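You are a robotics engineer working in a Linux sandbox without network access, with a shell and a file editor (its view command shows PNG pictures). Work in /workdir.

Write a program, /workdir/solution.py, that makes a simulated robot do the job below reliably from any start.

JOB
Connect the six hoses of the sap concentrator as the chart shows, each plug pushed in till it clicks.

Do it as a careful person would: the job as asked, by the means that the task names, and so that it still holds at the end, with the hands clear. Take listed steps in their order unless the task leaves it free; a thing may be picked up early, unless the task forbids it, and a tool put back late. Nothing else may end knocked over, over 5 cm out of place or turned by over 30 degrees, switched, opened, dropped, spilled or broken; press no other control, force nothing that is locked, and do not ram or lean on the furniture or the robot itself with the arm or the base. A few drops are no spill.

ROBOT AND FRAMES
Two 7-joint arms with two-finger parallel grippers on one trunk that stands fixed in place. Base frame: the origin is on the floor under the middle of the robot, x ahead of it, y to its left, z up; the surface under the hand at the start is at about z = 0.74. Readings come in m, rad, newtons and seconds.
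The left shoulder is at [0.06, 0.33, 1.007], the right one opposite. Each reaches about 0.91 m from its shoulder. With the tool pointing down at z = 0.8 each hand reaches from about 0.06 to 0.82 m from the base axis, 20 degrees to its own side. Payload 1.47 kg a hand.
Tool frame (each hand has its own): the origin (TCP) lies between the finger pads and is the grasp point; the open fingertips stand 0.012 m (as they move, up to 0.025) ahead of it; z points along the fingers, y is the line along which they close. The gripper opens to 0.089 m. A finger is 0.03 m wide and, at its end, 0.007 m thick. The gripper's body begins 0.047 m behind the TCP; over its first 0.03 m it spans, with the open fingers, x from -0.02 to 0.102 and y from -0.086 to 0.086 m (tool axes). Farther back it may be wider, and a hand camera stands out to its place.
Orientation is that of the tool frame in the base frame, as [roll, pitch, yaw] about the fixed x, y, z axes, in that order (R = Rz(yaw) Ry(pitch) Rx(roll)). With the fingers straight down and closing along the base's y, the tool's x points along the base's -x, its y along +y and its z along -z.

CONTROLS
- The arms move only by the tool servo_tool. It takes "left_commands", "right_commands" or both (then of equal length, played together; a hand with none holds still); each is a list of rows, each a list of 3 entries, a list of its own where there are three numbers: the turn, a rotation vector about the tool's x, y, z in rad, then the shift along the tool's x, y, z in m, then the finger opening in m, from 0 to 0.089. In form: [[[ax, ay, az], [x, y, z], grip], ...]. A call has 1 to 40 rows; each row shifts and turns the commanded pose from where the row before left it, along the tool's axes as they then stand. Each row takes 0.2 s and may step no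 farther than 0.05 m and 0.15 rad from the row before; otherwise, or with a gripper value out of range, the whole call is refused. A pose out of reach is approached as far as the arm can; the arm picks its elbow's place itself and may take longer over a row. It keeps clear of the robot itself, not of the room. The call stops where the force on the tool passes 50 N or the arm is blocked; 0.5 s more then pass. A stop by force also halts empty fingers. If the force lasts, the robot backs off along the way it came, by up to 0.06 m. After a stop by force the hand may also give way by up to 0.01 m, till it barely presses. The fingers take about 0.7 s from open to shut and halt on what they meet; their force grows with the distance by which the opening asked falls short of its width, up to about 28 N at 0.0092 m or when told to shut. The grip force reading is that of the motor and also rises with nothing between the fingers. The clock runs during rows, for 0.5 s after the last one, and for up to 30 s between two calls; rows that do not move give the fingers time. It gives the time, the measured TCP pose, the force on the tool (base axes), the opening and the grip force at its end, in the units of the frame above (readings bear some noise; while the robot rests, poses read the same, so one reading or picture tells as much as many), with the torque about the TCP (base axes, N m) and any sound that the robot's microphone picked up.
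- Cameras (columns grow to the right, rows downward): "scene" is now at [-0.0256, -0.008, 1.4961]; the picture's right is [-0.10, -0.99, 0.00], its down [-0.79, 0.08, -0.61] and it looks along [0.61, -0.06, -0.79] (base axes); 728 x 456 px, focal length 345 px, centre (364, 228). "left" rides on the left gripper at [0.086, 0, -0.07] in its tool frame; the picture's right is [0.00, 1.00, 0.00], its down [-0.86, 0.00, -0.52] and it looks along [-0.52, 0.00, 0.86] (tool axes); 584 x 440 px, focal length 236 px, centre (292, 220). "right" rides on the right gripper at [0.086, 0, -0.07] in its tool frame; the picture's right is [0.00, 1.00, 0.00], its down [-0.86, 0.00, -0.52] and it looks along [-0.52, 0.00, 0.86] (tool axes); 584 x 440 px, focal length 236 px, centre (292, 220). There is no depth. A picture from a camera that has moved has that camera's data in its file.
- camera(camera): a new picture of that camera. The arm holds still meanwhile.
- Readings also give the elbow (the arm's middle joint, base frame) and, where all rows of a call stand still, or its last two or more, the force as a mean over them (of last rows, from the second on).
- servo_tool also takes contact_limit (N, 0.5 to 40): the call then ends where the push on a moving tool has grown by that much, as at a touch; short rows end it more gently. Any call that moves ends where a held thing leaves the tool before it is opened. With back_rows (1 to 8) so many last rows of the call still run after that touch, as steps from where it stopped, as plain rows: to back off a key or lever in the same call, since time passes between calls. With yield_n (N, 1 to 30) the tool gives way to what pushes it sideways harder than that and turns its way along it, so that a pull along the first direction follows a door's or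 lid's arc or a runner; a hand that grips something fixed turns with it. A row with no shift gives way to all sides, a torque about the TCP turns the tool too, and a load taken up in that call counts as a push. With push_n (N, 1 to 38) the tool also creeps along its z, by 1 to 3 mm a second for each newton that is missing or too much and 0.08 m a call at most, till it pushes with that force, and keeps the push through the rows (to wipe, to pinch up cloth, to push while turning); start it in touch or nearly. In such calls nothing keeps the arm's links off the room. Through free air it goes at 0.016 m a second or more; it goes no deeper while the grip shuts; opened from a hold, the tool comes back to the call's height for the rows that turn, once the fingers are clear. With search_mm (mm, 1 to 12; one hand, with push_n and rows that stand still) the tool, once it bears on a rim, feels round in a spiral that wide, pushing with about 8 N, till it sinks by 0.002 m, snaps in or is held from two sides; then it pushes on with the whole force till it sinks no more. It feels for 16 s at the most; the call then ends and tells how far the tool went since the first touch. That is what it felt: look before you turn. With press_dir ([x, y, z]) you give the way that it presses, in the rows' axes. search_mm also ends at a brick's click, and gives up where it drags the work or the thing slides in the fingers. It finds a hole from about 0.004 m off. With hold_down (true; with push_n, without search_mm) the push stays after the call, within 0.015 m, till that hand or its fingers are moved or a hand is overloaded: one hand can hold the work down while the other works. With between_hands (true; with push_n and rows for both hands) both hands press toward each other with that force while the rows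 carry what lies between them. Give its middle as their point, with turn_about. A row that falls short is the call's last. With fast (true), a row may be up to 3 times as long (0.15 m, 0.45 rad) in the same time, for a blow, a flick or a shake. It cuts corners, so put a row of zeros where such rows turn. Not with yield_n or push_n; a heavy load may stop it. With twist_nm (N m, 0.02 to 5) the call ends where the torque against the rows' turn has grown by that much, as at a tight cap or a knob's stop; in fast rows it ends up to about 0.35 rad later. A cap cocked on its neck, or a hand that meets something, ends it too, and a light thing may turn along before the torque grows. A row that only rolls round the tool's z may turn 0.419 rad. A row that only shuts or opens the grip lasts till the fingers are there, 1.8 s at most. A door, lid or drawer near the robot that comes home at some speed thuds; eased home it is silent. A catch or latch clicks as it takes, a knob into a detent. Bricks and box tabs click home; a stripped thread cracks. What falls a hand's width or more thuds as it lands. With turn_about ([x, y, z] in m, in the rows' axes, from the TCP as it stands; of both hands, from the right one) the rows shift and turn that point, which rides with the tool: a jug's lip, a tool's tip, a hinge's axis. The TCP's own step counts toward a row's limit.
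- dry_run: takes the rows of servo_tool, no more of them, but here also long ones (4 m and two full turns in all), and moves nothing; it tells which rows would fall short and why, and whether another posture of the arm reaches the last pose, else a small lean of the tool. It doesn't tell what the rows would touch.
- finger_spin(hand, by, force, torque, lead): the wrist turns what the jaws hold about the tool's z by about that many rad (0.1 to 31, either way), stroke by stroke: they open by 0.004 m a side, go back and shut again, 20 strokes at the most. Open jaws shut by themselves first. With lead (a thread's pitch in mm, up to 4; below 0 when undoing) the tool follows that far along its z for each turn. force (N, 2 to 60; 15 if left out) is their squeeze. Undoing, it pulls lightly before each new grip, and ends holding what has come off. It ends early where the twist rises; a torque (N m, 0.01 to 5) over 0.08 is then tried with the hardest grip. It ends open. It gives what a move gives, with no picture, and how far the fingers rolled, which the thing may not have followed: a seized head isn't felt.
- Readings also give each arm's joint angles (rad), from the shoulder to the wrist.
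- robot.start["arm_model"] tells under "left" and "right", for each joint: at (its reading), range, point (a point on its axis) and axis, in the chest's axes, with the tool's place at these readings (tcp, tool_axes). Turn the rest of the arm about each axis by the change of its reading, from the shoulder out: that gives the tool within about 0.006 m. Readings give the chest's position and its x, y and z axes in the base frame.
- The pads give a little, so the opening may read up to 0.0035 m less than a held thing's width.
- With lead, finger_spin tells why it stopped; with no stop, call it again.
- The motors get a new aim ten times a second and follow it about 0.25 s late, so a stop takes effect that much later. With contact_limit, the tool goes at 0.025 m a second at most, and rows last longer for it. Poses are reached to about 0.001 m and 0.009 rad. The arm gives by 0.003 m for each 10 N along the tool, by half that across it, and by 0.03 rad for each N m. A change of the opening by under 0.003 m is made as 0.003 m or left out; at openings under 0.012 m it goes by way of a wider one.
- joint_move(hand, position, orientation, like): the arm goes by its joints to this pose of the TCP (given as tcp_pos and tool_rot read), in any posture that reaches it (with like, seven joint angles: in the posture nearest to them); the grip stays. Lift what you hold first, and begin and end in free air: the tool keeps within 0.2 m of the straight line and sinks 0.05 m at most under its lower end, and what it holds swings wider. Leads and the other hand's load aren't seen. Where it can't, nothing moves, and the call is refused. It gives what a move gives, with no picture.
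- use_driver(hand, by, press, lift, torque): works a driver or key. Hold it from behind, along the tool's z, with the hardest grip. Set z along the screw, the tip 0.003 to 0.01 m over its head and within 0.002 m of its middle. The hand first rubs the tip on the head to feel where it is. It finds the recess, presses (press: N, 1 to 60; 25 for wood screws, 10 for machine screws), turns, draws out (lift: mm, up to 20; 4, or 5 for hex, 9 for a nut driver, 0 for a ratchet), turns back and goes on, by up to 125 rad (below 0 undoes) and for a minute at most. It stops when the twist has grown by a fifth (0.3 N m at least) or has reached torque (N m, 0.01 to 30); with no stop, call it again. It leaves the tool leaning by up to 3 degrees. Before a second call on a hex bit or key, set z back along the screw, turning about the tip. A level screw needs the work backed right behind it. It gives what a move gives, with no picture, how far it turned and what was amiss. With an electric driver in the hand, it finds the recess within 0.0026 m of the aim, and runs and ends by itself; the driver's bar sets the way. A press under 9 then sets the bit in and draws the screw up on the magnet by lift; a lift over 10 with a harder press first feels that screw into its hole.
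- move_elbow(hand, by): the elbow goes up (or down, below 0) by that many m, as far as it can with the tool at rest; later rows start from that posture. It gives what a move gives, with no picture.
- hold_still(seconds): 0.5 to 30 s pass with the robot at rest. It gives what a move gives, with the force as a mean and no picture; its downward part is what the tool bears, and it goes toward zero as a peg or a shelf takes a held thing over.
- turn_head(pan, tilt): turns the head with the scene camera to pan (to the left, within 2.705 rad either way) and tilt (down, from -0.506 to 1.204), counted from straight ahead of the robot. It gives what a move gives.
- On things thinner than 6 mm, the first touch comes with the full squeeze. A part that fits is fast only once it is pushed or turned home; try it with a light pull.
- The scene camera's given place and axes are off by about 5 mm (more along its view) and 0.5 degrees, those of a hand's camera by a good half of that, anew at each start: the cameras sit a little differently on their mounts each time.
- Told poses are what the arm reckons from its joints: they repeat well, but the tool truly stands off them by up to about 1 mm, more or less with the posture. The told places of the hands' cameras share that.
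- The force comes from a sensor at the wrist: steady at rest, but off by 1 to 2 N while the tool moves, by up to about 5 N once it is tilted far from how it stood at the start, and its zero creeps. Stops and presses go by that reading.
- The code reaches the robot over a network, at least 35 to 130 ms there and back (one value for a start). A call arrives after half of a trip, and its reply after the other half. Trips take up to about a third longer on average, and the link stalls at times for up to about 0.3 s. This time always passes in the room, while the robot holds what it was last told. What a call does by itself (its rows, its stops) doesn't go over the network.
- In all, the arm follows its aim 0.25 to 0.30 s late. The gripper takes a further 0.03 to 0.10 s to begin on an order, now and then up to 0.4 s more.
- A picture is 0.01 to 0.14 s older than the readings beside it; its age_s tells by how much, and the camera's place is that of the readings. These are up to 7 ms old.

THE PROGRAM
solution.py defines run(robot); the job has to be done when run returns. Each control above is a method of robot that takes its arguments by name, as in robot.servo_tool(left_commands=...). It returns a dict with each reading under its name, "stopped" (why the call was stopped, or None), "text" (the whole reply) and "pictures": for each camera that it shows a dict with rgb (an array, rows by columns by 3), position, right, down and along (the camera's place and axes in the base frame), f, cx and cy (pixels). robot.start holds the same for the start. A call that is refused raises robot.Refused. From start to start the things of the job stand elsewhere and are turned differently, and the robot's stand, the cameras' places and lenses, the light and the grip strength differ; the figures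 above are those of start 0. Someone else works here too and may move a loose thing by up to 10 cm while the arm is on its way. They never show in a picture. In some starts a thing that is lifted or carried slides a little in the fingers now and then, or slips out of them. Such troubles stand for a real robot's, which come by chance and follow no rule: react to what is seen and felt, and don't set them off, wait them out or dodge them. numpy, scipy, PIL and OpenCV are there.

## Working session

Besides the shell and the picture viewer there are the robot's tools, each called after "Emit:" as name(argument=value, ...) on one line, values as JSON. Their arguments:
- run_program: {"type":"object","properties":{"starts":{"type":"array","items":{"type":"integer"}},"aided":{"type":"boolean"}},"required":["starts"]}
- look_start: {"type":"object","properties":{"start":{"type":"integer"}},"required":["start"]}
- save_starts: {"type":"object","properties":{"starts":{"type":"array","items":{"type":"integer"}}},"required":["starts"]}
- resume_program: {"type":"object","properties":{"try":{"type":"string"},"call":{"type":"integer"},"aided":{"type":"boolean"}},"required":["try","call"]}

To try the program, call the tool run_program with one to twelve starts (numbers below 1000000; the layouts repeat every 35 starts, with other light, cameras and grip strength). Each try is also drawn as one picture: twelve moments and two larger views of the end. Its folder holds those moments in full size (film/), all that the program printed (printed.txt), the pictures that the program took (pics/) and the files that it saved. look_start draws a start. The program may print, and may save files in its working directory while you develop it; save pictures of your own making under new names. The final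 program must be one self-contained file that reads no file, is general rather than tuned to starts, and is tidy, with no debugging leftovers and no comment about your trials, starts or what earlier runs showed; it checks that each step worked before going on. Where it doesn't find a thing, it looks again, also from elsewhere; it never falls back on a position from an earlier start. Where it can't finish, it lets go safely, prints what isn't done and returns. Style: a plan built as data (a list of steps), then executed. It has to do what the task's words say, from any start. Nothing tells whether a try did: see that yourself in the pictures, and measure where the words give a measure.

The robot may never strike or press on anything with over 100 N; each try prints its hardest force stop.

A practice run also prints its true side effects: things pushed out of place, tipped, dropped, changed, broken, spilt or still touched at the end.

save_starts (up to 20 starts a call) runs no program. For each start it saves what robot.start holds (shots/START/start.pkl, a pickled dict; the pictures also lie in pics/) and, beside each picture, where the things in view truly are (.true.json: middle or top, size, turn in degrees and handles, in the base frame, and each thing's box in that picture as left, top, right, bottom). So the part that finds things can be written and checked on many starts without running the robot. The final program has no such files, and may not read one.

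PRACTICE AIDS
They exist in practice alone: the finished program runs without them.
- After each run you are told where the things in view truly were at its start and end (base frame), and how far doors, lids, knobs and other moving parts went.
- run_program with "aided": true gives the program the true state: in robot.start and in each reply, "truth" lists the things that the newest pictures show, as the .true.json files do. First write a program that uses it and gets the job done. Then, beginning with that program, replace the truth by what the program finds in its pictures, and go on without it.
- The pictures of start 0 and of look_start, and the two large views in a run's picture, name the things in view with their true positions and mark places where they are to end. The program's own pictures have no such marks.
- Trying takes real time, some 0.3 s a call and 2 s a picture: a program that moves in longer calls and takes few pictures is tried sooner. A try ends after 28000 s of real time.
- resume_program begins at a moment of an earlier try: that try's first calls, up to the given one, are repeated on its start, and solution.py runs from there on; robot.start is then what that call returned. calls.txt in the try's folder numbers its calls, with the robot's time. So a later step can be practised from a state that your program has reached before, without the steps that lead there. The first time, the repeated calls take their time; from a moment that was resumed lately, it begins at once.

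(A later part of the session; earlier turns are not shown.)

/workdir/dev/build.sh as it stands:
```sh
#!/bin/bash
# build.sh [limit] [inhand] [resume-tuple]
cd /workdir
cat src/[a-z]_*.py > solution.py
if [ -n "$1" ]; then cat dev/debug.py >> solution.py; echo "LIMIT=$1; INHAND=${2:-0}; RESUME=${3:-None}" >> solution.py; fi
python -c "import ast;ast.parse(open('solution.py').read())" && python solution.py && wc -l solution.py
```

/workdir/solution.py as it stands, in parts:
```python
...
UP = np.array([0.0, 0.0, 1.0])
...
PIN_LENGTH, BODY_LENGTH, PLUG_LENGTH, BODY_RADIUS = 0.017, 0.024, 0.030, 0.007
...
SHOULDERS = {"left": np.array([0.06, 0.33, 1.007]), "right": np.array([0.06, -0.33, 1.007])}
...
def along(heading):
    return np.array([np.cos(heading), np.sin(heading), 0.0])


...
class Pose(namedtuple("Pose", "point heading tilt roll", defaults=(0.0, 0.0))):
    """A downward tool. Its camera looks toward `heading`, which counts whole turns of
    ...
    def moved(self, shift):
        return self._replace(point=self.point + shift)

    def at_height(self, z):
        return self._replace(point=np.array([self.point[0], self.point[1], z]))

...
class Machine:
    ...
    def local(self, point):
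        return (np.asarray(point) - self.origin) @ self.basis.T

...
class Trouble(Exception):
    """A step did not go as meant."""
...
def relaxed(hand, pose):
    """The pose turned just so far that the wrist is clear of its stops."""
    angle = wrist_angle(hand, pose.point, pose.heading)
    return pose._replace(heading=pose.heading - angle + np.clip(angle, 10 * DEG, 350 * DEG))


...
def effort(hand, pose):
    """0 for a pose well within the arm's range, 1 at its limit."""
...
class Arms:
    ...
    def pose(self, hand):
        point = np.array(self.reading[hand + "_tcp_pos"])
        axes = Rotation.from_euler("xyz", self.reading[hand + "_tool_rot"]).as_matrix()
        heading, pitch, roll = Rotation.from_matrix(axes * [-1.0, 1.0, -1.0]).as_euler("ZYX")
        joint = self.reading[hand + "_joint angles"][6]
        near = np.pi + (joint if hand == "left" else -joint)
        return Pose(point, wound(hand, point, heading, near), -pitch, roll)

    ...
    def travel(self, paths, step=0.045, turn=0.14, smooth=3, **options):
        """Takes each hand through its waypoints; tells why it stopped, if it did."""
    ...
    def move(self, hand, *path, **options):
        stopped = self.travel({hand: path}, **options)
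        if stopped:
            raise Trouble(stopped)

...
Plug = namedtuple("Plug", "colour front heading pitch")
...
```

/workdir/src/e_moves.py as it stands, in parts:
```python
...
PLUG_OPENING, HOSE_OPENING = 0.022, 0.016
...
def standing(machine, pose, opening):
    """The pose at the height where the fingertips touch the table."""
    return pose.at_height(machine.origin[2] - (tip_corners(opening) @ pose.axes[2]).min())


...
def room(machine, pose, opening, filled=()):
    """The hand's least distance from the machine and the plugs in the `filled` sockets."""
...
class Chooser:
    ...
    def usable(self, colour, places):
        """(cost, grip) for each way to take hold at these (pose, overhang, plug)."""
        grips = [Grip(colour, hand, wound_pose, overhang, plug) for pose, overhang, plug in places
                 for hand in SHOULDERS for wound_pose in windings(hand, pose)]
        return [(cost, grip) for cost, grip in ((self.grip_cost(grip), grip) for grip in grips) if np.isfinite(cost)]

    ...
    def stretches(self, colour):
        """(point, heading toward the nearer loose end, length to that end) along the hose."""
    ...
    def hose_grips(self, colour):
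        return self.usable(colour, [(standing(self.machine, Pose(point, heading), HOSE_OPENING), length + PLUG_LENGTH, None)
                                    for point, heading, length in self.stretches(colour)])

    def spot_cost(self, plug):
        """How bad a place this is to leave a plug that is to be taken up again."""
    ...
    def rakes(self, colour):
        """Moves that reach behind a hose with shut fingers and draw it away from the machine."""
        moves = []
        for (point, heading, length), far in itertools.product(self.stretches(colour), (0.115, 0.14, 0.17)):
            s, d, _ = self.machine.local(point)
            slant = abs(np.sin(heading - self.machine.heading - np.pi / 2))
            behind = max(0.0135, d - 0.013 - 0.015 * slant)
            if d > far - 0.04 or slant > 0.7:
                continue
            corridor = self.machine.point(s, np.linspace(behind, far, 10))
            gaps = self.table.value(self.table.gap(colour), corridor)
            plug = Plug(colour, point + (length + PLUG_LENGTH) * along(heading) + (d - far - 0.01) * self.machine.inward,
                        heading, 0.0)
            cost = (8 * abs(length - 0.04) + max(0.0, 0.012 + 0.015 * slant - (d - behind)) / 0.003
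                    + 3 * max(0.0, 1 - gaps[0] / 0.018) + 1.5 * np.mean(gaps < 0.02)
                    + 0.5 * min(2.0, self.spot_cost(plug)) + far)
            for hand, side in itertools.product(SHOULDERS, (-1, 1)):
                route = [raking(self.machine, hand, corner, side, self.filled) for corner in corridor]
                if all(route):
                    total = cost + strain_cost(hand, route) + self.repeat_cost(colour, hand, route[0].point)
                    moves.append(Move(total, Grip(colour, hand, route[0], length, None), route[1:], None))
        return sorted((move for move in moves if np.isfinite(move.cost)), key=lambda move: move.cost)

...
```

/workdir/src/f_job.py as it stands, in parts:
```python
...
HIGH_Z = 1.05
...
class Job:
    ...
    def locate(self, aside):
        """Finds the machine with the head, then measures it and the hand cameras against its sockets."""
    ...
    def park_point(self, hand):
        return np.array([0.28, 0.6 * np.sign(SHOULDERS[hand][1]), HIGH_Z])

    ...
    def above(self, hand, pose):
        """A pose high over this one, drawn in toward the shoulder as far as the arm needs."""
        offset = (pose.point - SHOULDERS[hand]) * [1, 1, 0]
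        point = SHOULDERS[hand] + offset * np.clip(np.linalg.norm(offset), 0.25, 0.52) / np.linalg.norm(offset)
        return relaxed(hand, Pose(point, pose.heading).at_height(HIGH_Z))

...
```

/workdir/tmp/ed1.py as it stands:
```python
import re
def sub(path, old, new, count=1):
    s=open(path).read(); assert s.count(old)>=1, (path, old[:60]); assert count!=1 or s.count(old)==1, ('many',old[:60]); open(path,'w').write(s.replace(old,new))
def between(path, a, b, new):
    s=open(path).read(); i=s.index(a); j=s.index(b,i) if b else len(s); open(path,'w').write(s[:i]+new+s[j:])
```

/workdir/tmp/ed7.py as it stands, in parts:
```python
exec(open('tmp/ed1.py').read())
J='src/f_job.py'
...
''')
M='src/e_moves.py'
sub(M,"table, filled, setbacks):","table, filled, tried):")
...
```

```bash
cd /workdir && cat src/f_job.py
```

```text
# ---------------------------------------------------------------- doing the work

HIGH_Z = 1.05
SURVEY_S = {"left": 0.10, "right": 0.66}
OTHER_VIEWS = (-0.03, 0.06, -0.06, 0.03)
WIDE_OPENING = 0.06
MOST_STEPS, MOST_FAILURES = 60, 12
ROCKING = 2.5 * DEG * np.diff(np.sin(np.arange(13) * np.pi / 6))

Hold = namedtuple("Hold", "grip offset")    # `offset`: the front of the plug's body in the tool's axes


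class Job:
    """The robot's skills at this table, and what it knows of it."""

    def __init__(self, robot):
        self.robot = robot
        self.arms = Arms(robot)
        self.machine = self.edges = self.chooser = self.held = None
        self.fixes = {hand: np.zeros(6) for hand in SHOULDERS}
        self.seated, self.inspected = set(), set()
        self.tried = []

    # looking

    def look(self, camera):
        picture = self.robot.camera(camera=camera)["pictures"][camera]
        return View(picture, camera, self.fixes.get(camera, np.zeros(6)))

    def viewpoint(self, hand, s, d, h, turn=0.0, tilt=0.0):
        options = windings(hand, Pose(self.machine.point(s, d, h), self.machine.heading + turn, tilt))
        return min(options, key=lambda pose: abs(pose.heading - self.arms.pose(hand).heading) + 8 * effort(hand, pose))

    def overlook(self, hand, aside, d=0.165, h=0.35):
        pose = Pose(self.machine.point(SURVEY_S[hand] + aside, d, h), self.machine.heading)
        return relaxed(hand, leaning(hand, pose._replace(heading=wound(hand, pose.point, pose.heading))))

    def locate(self, aside):
        """Finds the machine with the head, then measures it and the hand cameras against its sockets."""
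        for hand in SHOULDERS:
            self.park(hand)
        for pan, tilt in ((0.0, 0.95), (0.2, 0.8), (-0.2, 0.8), (0.0, 1.1)):
            self.robot.turn_head(pan=pan, tilt=tilt)
            self.machine = find_machine(self.look("scene"))
            if self.machine:
                break
        else:
            raise Trouble("the sockets are not to be seen")
        views = []
        for hand in SHOULDERS:
            self.arms.swing(hand, self.overlook(hand, aside, 0.2, 0.32))
            views.append(self.look(hand))
        for turn, tilt, d, h in ((0, 20, 0.15, 0.15), (55, 8, 0.12, 0.14), (-55, 8, 0.12, 0.14)):
            self.arms.travel({
                hand: [self.viewpoint(hand, SURVEY_S[hand] + aside + 0.04 * side, d, h, side * turn * DEG, tilt * DEG)]
                for hand, side in (("left", 1), ("right", -1))})
            views += [self.look(hand) for hand in SHOULDERS]
        measured = calibrate(self.machine, views)
        if measured is None:
            self.machine = None
            raise Trouble("the sockets could not be measured")
        self.machine, self.fixes = measured
        self.edges = table_edges(self.machine, views[:2])

    def survey(self, aside=0.0):
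        """Maps the table and checks the sockets afresh, unless nothing was touched since the last time."""
        if self.chooser is None or aside:
            for hand in sorted(SHOULDERS, key=self.is_parked):
                self.go_high(hand, self.overlook(hand, aside))
            views = [self.look(hand) for hand in SHOULDERS]
            left, right, front = self.edges
            table = TableMap(self.machine, self.edges, views, (left, right, -0.12, front), 0.001)
            filled, flush = (sockets_showing(views, self.machine, *span) for span in (PLUG_SPAN, PIN_GAP))
            self.seated &= filled & (flush | self.inspected)
            self.chooser = Chooser(self.machine, self.edges, table, filled, self.tried)
        return self.chooser

    def map_around(self, view, point):
        s, d, _ = self.machine.local(point)
        return TableMap(self.machine, self.edges, [view], (s - 0.07, s + 0.07, d - 0.07, d + 0.07), 0.0006)

    # moving about

    def park_point(self, hand):
        return np.array([0.28, 0.6 * np.sign(SHOULDERS[hand][1]), HIGH_Z])

    def is_parked(self, hand):
        return np.linalg.norm(self.arms.pose(hand).point - self.park_point(hand)) < 0.03

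    def park(self, hand):
        if not self.is_parked(hand):
            now, point = self.arms.pose(hand), self.park_point(hand)
            heading = wrist_angle(hand, now.point, now.heading) + bearing(point - SHOULDERS[hand])
            self.go_high(hand, relaxed(hand, Pose(point, heading)))

    def above(self, hand, pose):
        """A pose high over this one, drawn in toward the shoulder as far as the arm needs."""
        offset = (pose.point - SHOULDERS[hand]) * [1, 1, 0]
        point = SHOULDERS[hand] + offset * np.clip(np.linalg.norm(offset), 0.25, 0.52) / np.linalg.norm(offset)
        return relaxed(hand, Pose(point, pose.heading).at_height(HIGH_Z))

    def slip_out(self, hand):
        """Rises from among the hoses, giving slack to any that clings to the fingers."""
        for limit in (6, 6, 10, 25):
            clear = leaning(hand, self.arms.pose(hand).at_height(TABLE_Z + 0.18))
            self.arms.travel({hand: [clear]}, step=0.02, contact_limit=limit)
            if not self.arms.reading["stopped"]:
                return
            slack = self.arms.pose(hand).moved(0.015 * self.machine.inward)
            if room(self.machine, slack, self.arms.width(hand), self.seated) > 0.003:
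                self.arms.travel({hand: [slack]}, step=0.005, contact_limit=15)

    def rise(self, hand):
        if self.machine and self.arms.pose(hand).point[2] < TABLE_Z + 0.06:
            self.slip_out(hand)
        now = self.arms.pose(hand)
        if now.point[2] < HIGH_Z - 0.03:
            route = [now.at_height(max(now.point[2], TABLE_Z + 0.14)), self.above(hand, now)]
            stopped = self.arms.travel({hand: passable(self.machine, hand, [now, *route]) if self.machine else route})
            if self.arms.pose(hand).point[2] < HIGH_Z - 0.03:
                raise Trouble(stopped)

    def go_high(self, hand, pose):
        self.rise(hand)
        if np.abs(self.arms.pose(hand).flat() - pose.flat()).max() > 0.02:
            self.arms.swing(hand, pose)

    def approach(self, hand, pose, opening):
        self.chooser = None
        self.park("left" if hand == "right" else "right")
        self.go_high(hand, self.above(hand, pose))
        self.arms.grip[hand] = opening
        self.arms.move(hand, *passable(self.machine, hand, [self.arms.pose(hand), pose], opening))

    def touch_table(self, hand, pose, lift):
        """Goes down till the fingertips touch where `pose` says they should, then lifts them a little."""
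        self.arms.move_exactly(hand, pose.moved(0.016 * UP), step=0.015)
        touched = self.arms.travel({hand: [pose.moved(-0.004 * UP)]}, step=0.002, smooth=1, contact_limit=3)
        if not touched or self.arms.pose(hand).point[2] > pose.point[2] + 0.0028:
            raise Trouble("the fingers did not meet the table where they should")
        self.arms.move(hand, self.arms.pose(hand).moved(lift * UP), smooth=1)

    # taking hold

    def find_again(self, view, plug):
        seen = self.map_around(view, plug.front).plug_near(plug)
        if seen is None:
            raise Trouble("the plug is not where it was")
        return seen

    def sight_plug(self, grip):
        """The grip, corrected by two close looks at its plug."""
        hand, plug = grip.hand, grip.plug
        sides = [grip.pose.moved(0.08 * UP + side * 0.07 * along(plug.heading + np.pi / 2)) for side in (-1, 1)]
        aside = max(sides, key=lambda pose: min(0.02, room(self.machine, pose, PLUG_OPENING)) - 0.02 * effort(hand, pose))
        self.approach(hand, aside, PLUG_OPENING)
        views = [self.look(hand)]
        plug = self.find_again(views[0], plug)
        self.arms.move(hand, grip.pose.moved(0.05 * UP))
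        views.append(self.look(hand))
        self.find_again(views[1], plug)
        plug = fit_plug(plug, views) or plug
        plug = Plug(plug.colour, np.array([*plug.front[:2], self.machine.origin[2] + BODY_RADIUS]),
                    grip.pose.heading + wrap(plug.heading - grip.pose.heading),
                    plug.pitch if plug.pitch < -4 * DEG else 0.0)
        return grip._replace(pose=plug_grasp(self.machine, plug, grip.overhang), plug=plug)

    def sight_hose(self, grip):
        """The grip, corrected by a close look at the hose."""
        self.approach(grip.hand, grip.pose.moved(0.06 * UP), HOSE_OPENING)
        table = self.map_around(self.look(grip.hand), grip.pose.point)
        stretch = table.stretch_near(grip.colour, grip.pose.point, grip.pose.heading)
        if stretch is None:
            raise Trouble("the hose is not where it was")
        return grip._replace(pose=Pose(*stretch))

    def can_make(self, grip, move):
        beyond = [pressing(self.machine, move.route[-1])] if move.socket else []
        return self.arms.can_follow(grip.hand, grip.pose, *move.route, *beyond)

    def take(self, moves):
        """Takes hold as the first move asks; returns the first move with that grip that the arm can follow."""
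        planned = moves[0].grip
        hand = planned.hand
        grip = self.sight_hose(planned) if planned.plug is None else self.sight_plug(planned)
        if room(self.machine, grip.pose, grip.opening, self.seated) < 0.002:
            raise Trouble("the hand has no room")
        move = next((move for move in moves if move.grip is planned and self.can_make(grip, move)), None)
        if move is None:
            raise Trouble("the arm could not follow the way")
        self.touch_table(hand, grip.pose, 0.0006)
        self.arms.set_grip(hand, 0.0)
        if not self.grips(grip.hand, grip.radius):
            raise Trouble("the fingers closed on nothing or on something else")
        pose = self.arms.pose(hand)
        offset = None if grip.plug is None else (grip.plug.front - pose.point) @ pose.axes * [1, 0, 1]
        self.held = Hold(grip._replace(pose=pose), offset)
        return move

    def grips(self, hand, radius):
        return -0.004 < self.arms.width(hand) - 2 * radius < 0.002

    def carry(self, route):
        """Follows the route, feeling for a snag for as long as the hose does not hang free."""
        grip = self.held.grip
        high = [self.machine.local(pose.point)[2] > HANG_HEIGHT - 0.05 for pose in route]
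        free = high.index(True) + 1 if any(high) else len(route)
        stopped = self.arms.travel({grip.hand: route[:free]}, step=0.03, turn=0.12, smooth=2, contact_limit=8)
        if route[free:] and not stopped:
            stopped = self.arms.travel({grip.hand: route[free:]}, step=0.03, turn=0.12, smooth=5)
        if not self.grips(grip.hand, grip.radius):
            raise Trouble("it slipped in the fingers")
        if stopped:
            raise Trouble(stopped)

    def let_go(self, hand):
        self.held = None
        self.arms.set_grip(hand, min(OPEN, max(PLUG_OPENING, self.arms.width(hand) + 0.008)))

    def set_down(self):
        """Lowers what is held onto the table, and opens so wide that no plug can wedge between the fingers."""
        hand, height = self.held.grip.hand, self.held.grip.pose.point[2]
        self.arms.travel({hand: [self.arms.pose(hand).at_height(height)]}, step=0.005, contact_limit=3)
        self.let_go(hand)
        self.arms.travel({hand: [self.arms.pose(hand).moved(0.018 * UP)]}, step=0.009, smooth=1)
        if room(self.machine, self.arms.pose(hand), WIDE_OPENING, self.seated) > 0.003:
            self.arms.set_grip(hand, WIDE_OPENING)

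    # plugging in

    def press(self, hand, force, rows, **options):
        """Pushes toward the machine through these rows; tells whether it clicked."""
        way = self.machine.inward @ self.arms.pose(hand).axes
        self.arms.servo({hand: rows}, push_n=force, press_dir=way.tolist(), **options)
        return "snap" in str(self.arms.reading.get("heard"))

    def ease_off(self, hand):
        for count in (10, 5, 5):
            self.press(hand, 1, self.arms.still(hand, count), yield_n=1)
            if np.linalg.norm(self.arms.force(hand)) < 4:
                break

    def way_left(self, hand, home):
        return (home.point - self.arms.pose(hand).point) @ self.machine.inward

    def rock_in(self, hand, home, forces):
        """Pushes ever harder, rocking so that the pin cannot jam, till it clicks or the fingers slide."""
        for force in forces:
            upright = Rotation.from_matrix(self.arms.pose(hand).axes.T @ home.axes).as_rotvec()
            rows = [[(upright / 15 + [0.0, turn, 0.0]).tolist(), [0.0] * 3, self.arms.grip[hand]] for turn in ROCKING]
            if self.press(hand, force, rows, yield_n=3):
                return True
            if self.arms.reading["stopped"] or self.way_left(hand, home) < -0.001:
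                break
        return False

    def facing(self, hand):
        """The heading toward the machine that is nearest to the hand's own."""
        heading = self.arms.pose(hand).heading
        return heading + wrap(self.machine.heading - heading)

    def sits_flush(self, hand, socket):
        """Looks steeply down at a plug; tells whether all of its pin is inside the socket."""
        self.arms.move(hand, Pose(self.machine.point(SOCKETS[socket], 0.035, 0.24), self.facing(hand)), step=0.03)
        view = self.look(hand)
        self.map_around(view, self.machine.point(SOCKETS[socket], 0.12))
        return socket in sockets_showing([view], self.machine, *PIN_GAP)

    def press_again(self, hand, socket):
        """Takes a fresh, square grip on a plug that sits loose in its socket, and presses it home."""
        home = Pose(self.machine.point(SOCKETS[socket], GRIP_BACK, SOCKET_HEIGHT + 0.018), self.facing(hand), GRIP_TILT)
        self.arms.move_exactly(hand, home.moved(-0.006 * self.machine.inward), step=0.005, contact_limit=6)
        self.arms.set_grip(hand, 0.0)
        if not self.grips(hand, BODY_RADIUS):
            self.let_go(hand)
            raise Trouble(f"there is no plug in {socket}")
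        clicked = self.rock_in(hand, home, (16, 22, 26, 30, 34))
        self.ease_off(hand)
        self.let_go(hand)
        if not clicked:
            if not self.sits_flush(hand, socket):
                raise Trouble(f"the plug in {socket} did not click")
            self.inspected.add(socket)
        self.seated.add(socket)

    def push_home(self, socket):
        grip, offset = self.held
        hand = grip.hand
        home = Pose(self.machine.socket(socket), self.facing(hand), grip.pose.tilt - grip.plug.pitch, grip.pose.roll)
        home = home.moved(-home.axes @ offset)
        ready = home.moved(-(PIN_LENGTH + 0.006) * self.machine.inward)
        self.arms.move_exactly(hand, ready, step=0.005, contact_limit=6)
        clicked = self.press(hand, 10, self.arms.still(hand, 6), yield_n=2)
        if not clicked and self.way_left(hand, home) > PIN_LENGTH - 0.003:
            clicked = self.press(hand, 10, self.arms.still(hand, 6), search_mm=6)
        if not clicked and self.way_left(hand, home) < PIN_LENGTH - 0.003:
            clicked = self.rock_in(hand, home, (16, 22, 26, 30))
        self.ease_off(hand)
        if not clicked and self.way_left(hand, home) > PIN_LENGTH / 2:
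            self.arms.move(hand, ready, step=0.004)
            raise Trouble("the pin did not go into its socket")
        self.let_go(hand)
        self.inspected.discard(socket)
        if clicked:
            self.seated.add(socket)
        else:
            self.press_again(hand, socket)

    # whole moves

    def plug_in(self, moves):
        move = self.take(moves)
        self.carry(move.route)
        self.push_home(move.socket)

    def shift(self, moves):
        move = self.take(moves)
        self.carry(move.route)
        self.set_down()

    def rake(self, moves):
        """Draws shut fingers over the table, then steps back so that no hose stays taut round them."""
        hand, start = moves[0].grip.hand, moves[0].grip.pose
        backward = -start.axes[:, 2]
        self.approach(hand, start.moved(0.1 * backward + 0.02 * UP), 0.0)
        self.arms.move(hand, start.moved(0.03 * backward + 0.004 * UP), step=0.02, contact_limit=7)
        self.arms.travel({hand: [start.moved(0.004 * UP), start.moved(-0.004 * UP)]},
                         step=0.002, smooth=1, contact_limit=4)
        lift = np.clip(self.arms.pose(hand).point[2] - start.point[2], -0.002, 0.002) + 0.0015
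        route = [pose.moved(lift * UP) for pose in (start, *moves[0].route)]
        self.arms.travel({hand: route}, step=0.005, contact_limit=8)
        slack = self.arms.pose(hand).point + 0.03 * self.machine.inward
        self.arms.move(hand, min(route, key=lambda pose: np.linalg.norm(pose.point - slack)).moved(0.005 * UP), step=0.006)

    def attempt(self, action, moves):
        """Does one move and notes where it was tried; after a mishap it gets the hand free."""
        grip = moves[0].grip
        self.tried.append(grip)
        try:
            action(moves)
        except Trouble as trouble:
            print(f"{grip.colour} hose: {trouble}")
            self.recover(grip.hand)

    def recover(self, hand):
        self.chooser = None
        if self.held and self.arms.width(hand) > 0.0025:
            now = self.arms.pose(hand)
            d = self.machine.local(now.point)[1]
            self.arms.travel({hand: [now.moved(0.02 * UP + min(0.0, d - 0.14) * self.machine.inward)]}, step=0.01, contact_limit=8)
            self.set_down()
        else:
            self.let_go(hand)

    # the steps of the plan

    def clearing(self, chooser, colour):
        """(cost, action, moves) for the ways to bring a plug of this hose to a better place."""
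        ways = ((1.0, self.shift, chooser.shifts(colour)), (4.0, self.rake, chooser.rakes(colour)))
        return [(extra + moves[0].cost, action, moves) for extra, action, moves in ways if moves]

    def attempt_best(self, colour, options):
        if not options:
            raise Trouble(f"no way to take hold of the {colour} hose")
        self.attempt(*min(options, key=lambda option: option[0])[1:])

    def free(self, colour):
        """Brings a hose out from under the panels, far enough for the hand to take a plug."""
        for _ in range(4):
            self.attempt_best(colour, self.clearing(self.survey(), colour))
            if self.survey().lies_free(colour):
                return
        raise Trouble(f"the {colour} hose still lies close to the machine")

    def connect(self, colour):
        """Plugs in both ends of a hose, moving it first where it lies badly."""
        for _ in range(6):
            chooser = self.survey()
            moves = chooser.second_plugs(colour) if chooser.anchor(colour) else chooser.first_plugs(colour)
            options = [(moves[0].cost, self.plug_in, moves)] if moves else []
            if not moves or moves[0].cost > HARD:
                options += self.clearing(chooser, colour)
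            self.attempt_best(colour, options)
            if self.survey().filled.issuperset(CHART[colour]):
                return
        raise Trouble(f"the {colour} hose is put off")

    def seat(self, socket):
        """Presses home a plug that was seen to sit loose."""
        ways = [(hand, end) for hand in SHOULDERS for end in windings(hand, gate(self.machine, socket))]
        hand, end = min(ways, key=lambda way: self.survey().socket_cost(*way))
        self.approach(hand, end.moved(0.025 * self.machine.inward), PLUG_OPENING)
        self.press_again(hand, socket)

    def look_again(self, aside):
        """Empties the hands and takes a new look from another place."""
        if self.held:
            self.recover(self.held.grip.hand)
        if self.machine is None:
            self.locate(aside)
        self.survey(aside)

    def withdraw(self, hand):
        """Takes a hand, empty, well clear of the machine and the hoses."""
        if self.held and self.held.grip.hand == hand:
            self.recover(hand)
        self.park(hand)

    def undone(self):
        return [colour for colour, sockets in CHART.items() if not self.seated.issuperset(sockets)]


# ---------------------------------------------------------------- the plan

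Step = namedtuple("Step", "action subject")


def make_plan(job, failed):
    """The steps that are still to do, as the table lies now; those that have failed come last."""
    chooser = job.survey()
    order = chooser.order([colour for colour, sockets in CHART.items() if not chooser.filled.issuperset(sockets)])
    plan = [Step(job.seat, socket) for socket in sorted(chooser.filled - job.seated)]
    plan += [Step(job.free, colour) for colour in order if not (chooser.anchor(colour) or chooser.lies_free(colour))]
    plan += [Step(job.connect, colour) for colour in order]
    return sorted(plan, key=failed.count)


def execute(job, plan):
    """Does the steps in order. Each one moves hoses, so the rest of the plan is renewed after it."""
    failed = []
    for _ in range(MOST_STEPS):
        step, *plan = plan
        try:
            step.action(step.subject)
            plan = make_plan(job, failed)
        except Exception as trouble:
            print(f"{step.action.__name__}: {trouble}")
            failed.append(step)
            plan.insert(0, Step(job.look_again, OTHER_VIEWS[len(failed) % len(OTHER_VIEWS)]))
        if not plan or len(failed) == MOST_FAILURES:
            return


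def run(robot):
    job = Job(robot)
    execute(job, [Step(job.locate, 0.0), *(Step(job.connect, colour) for colour in CHART)])
    for hand in SHOULDERS:
        try:
            job.withdraw(hand)
        except (Trouble, robot.Refused) as trouble:
            print(f"The {hand} hand is not clear: {trouble}")
    print("Not connected: " + ", ".join(job.undone()) if job.undone() else "All six hoses are connected.")
```

```bash
cd /workdir && cp -r src bak/src_028pre && cat > tmp/ed8.py <<'EOF'
exec(open('tmp/ed1.py').read())
sub('src/e_moves.py','''        return self.usable(colour, [(standing(self.machine, Pose(point, heading), HOSE_OPENING), length + PLUG_LENGTH, None)
                                    for point, heading, length in self.stretches(colour)])
''','''        places = [(standing(self.machine, Pose(point, heading), HOSE_OPENING), length + PLUG_LENGTH, None)
                  for point, heading, length in self.stretches(colour)]
        return self.usable(colour, places)
''')
sub('src/e_moves.py','''            plug = Plug(colour, point + (length + PLUG_LENGTH) * along(heading) + (d - far - 0.01) * self.machine.inward,
                        heading, 0.0)
''','''            front = point + (length + PLUG_LENGTH) * along(heading) + (d - far - 0.01) * self.machine.inward
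''')
sub('src/e_moves.py','''                    + 0.5 * min(2.0, self.spot_cost(plug)) + far)''','''                    + 0.5 * min(2.0, self.spot_cost(Plug(colour, front, heading, 0.0))) + far)''')
sub('src/f_job.py','''        aside = max(sides, key=lambda pose: min(0.02, room(self.machine, pose, PLUG_OPENING)) - 0.02 * effort(hand, pose))
''','''        aside = max(sides, key=lambda pose: min(1, room(self.machine, pose, PLUG_OPENING) / 0.02) - effort(hand, pose))
''')
sub('src/f_job.py','''        self.arms.move(hand, min(route, key=lambda pose: np.linalg.norm(pose.point - slack)).moved(0.005 * UP), step=0.006)
''','''        back = min(route, key=lambda pose: np.linalg.norm(pose.point - slack))
        self.arms.move(hand, back.moved(0.005 * UP), step=0.006)
''')
sub('src/f_job.py','''            d = self.machine.local(now.point)[1]
            self.arms.travel({hand: [now.moved(0.02 * UP + min(0.0, d - 0.14) * self.machine.inward)]}, step=0.01, contact_limit=8)
''','''            away = min(0.0, self.machine.local(now.point)[1] - 0.14) * self.machine.inward
            self.arms.travel({hand: [now.moved(0.02 * UP + away)]}, step=0.01, contact_limit=8)
''')
sub('src/f_job.py','''        if self.machine is None:
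            self.locate(aside)''','''        if self.edges is None:
            self.locate(aside)''')
sub('src/f_job.py','''            self.machine = None
            raise Trouble("the sockets could not be measured")''','''            raise Trouble("the sockets could not be measured")''')
# plain functions
sub('src/f_job.py','''    def park_point(self, hand):
        return np.array([0.28, 0.6 * np.sign(SHOULDERS[hand][1]), HIGH_Z])

''','')
sub('src/f_job.py','''    def above(self, hand, pose):
        """A pose high over this one, drawn in toward the shoulder as far as the arm needs."""
        offset = (pose.point - SHOULDERS[hand]) * [1, 1, 0]
        point = SHOULDERS[hand] + offset * np.clip(np.linalg.norm(offset), 0.25, 0.52) / np.linalg.norm(offset)
        return relaxed(hand, Pose(point, pose.heading).at_height(HIGH_Z))

''','')
sub('src/f_job.py','''HIGH_Z = 1.05
''','''HIGH_Z = 1.05
PARKING = {"left": np.array([0.28, 0.6, HIGH_Z]), "right": np.array([0.28, -0.6, HIGH_Z])}
''')
sub('src/f_job.py','''class Job:
''','''def above(hand, pose):
    """A pose high over this one, drawn in toward the shoulder as far as the arm needs."""
    offset = (pose.point - SHOULDERS[hand]) * [1, 1, 0]
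    point = SHOULDERS[hand] + offset * np.clip(np.linalg.norm(offset), 0.25, 0.52) / np.linalg.norm(offset)
    return relaxed(hand, Pose(point, pose.heading).at_height(HIGH_Z))


class Job:
''')
s=open('src/f_job.py').read()
s=s.replace('self.park_point(hand)','PARKING[hand]').replace('self.above(','above(')
open('src/f_job.py','w').write(s)
EOF
python tmp/ed8.py && dev/build.sh && python dev/lint.py; grep -n "above\|park_point\|machine is None" dev/debug.py solution.py
```

```text
1559 solution.py
unused {'__init__', '_'}
undefined set()
self attr {'_replace'}
solution.py:89:    """The row of panels: s runs along it to the right, d away from it, h above the table."""
solution.py:437:    """Which pixels of a hand camera lie above the fingers or between them."""
solution.py:480:    """The table seen from above, put together from hand camera pictures."""
solution.py:802:    """Where a plug waits, above and in front of its socket."""
solution.py:1122:def above(hand, pose):
solution.py:1224:            route = [now.at_height(max(now.point[2], TABLE_Z + 0.14)), above(hand, now)]
solution.py:1237:        self.go_high(hand, above(hand, pose))
```

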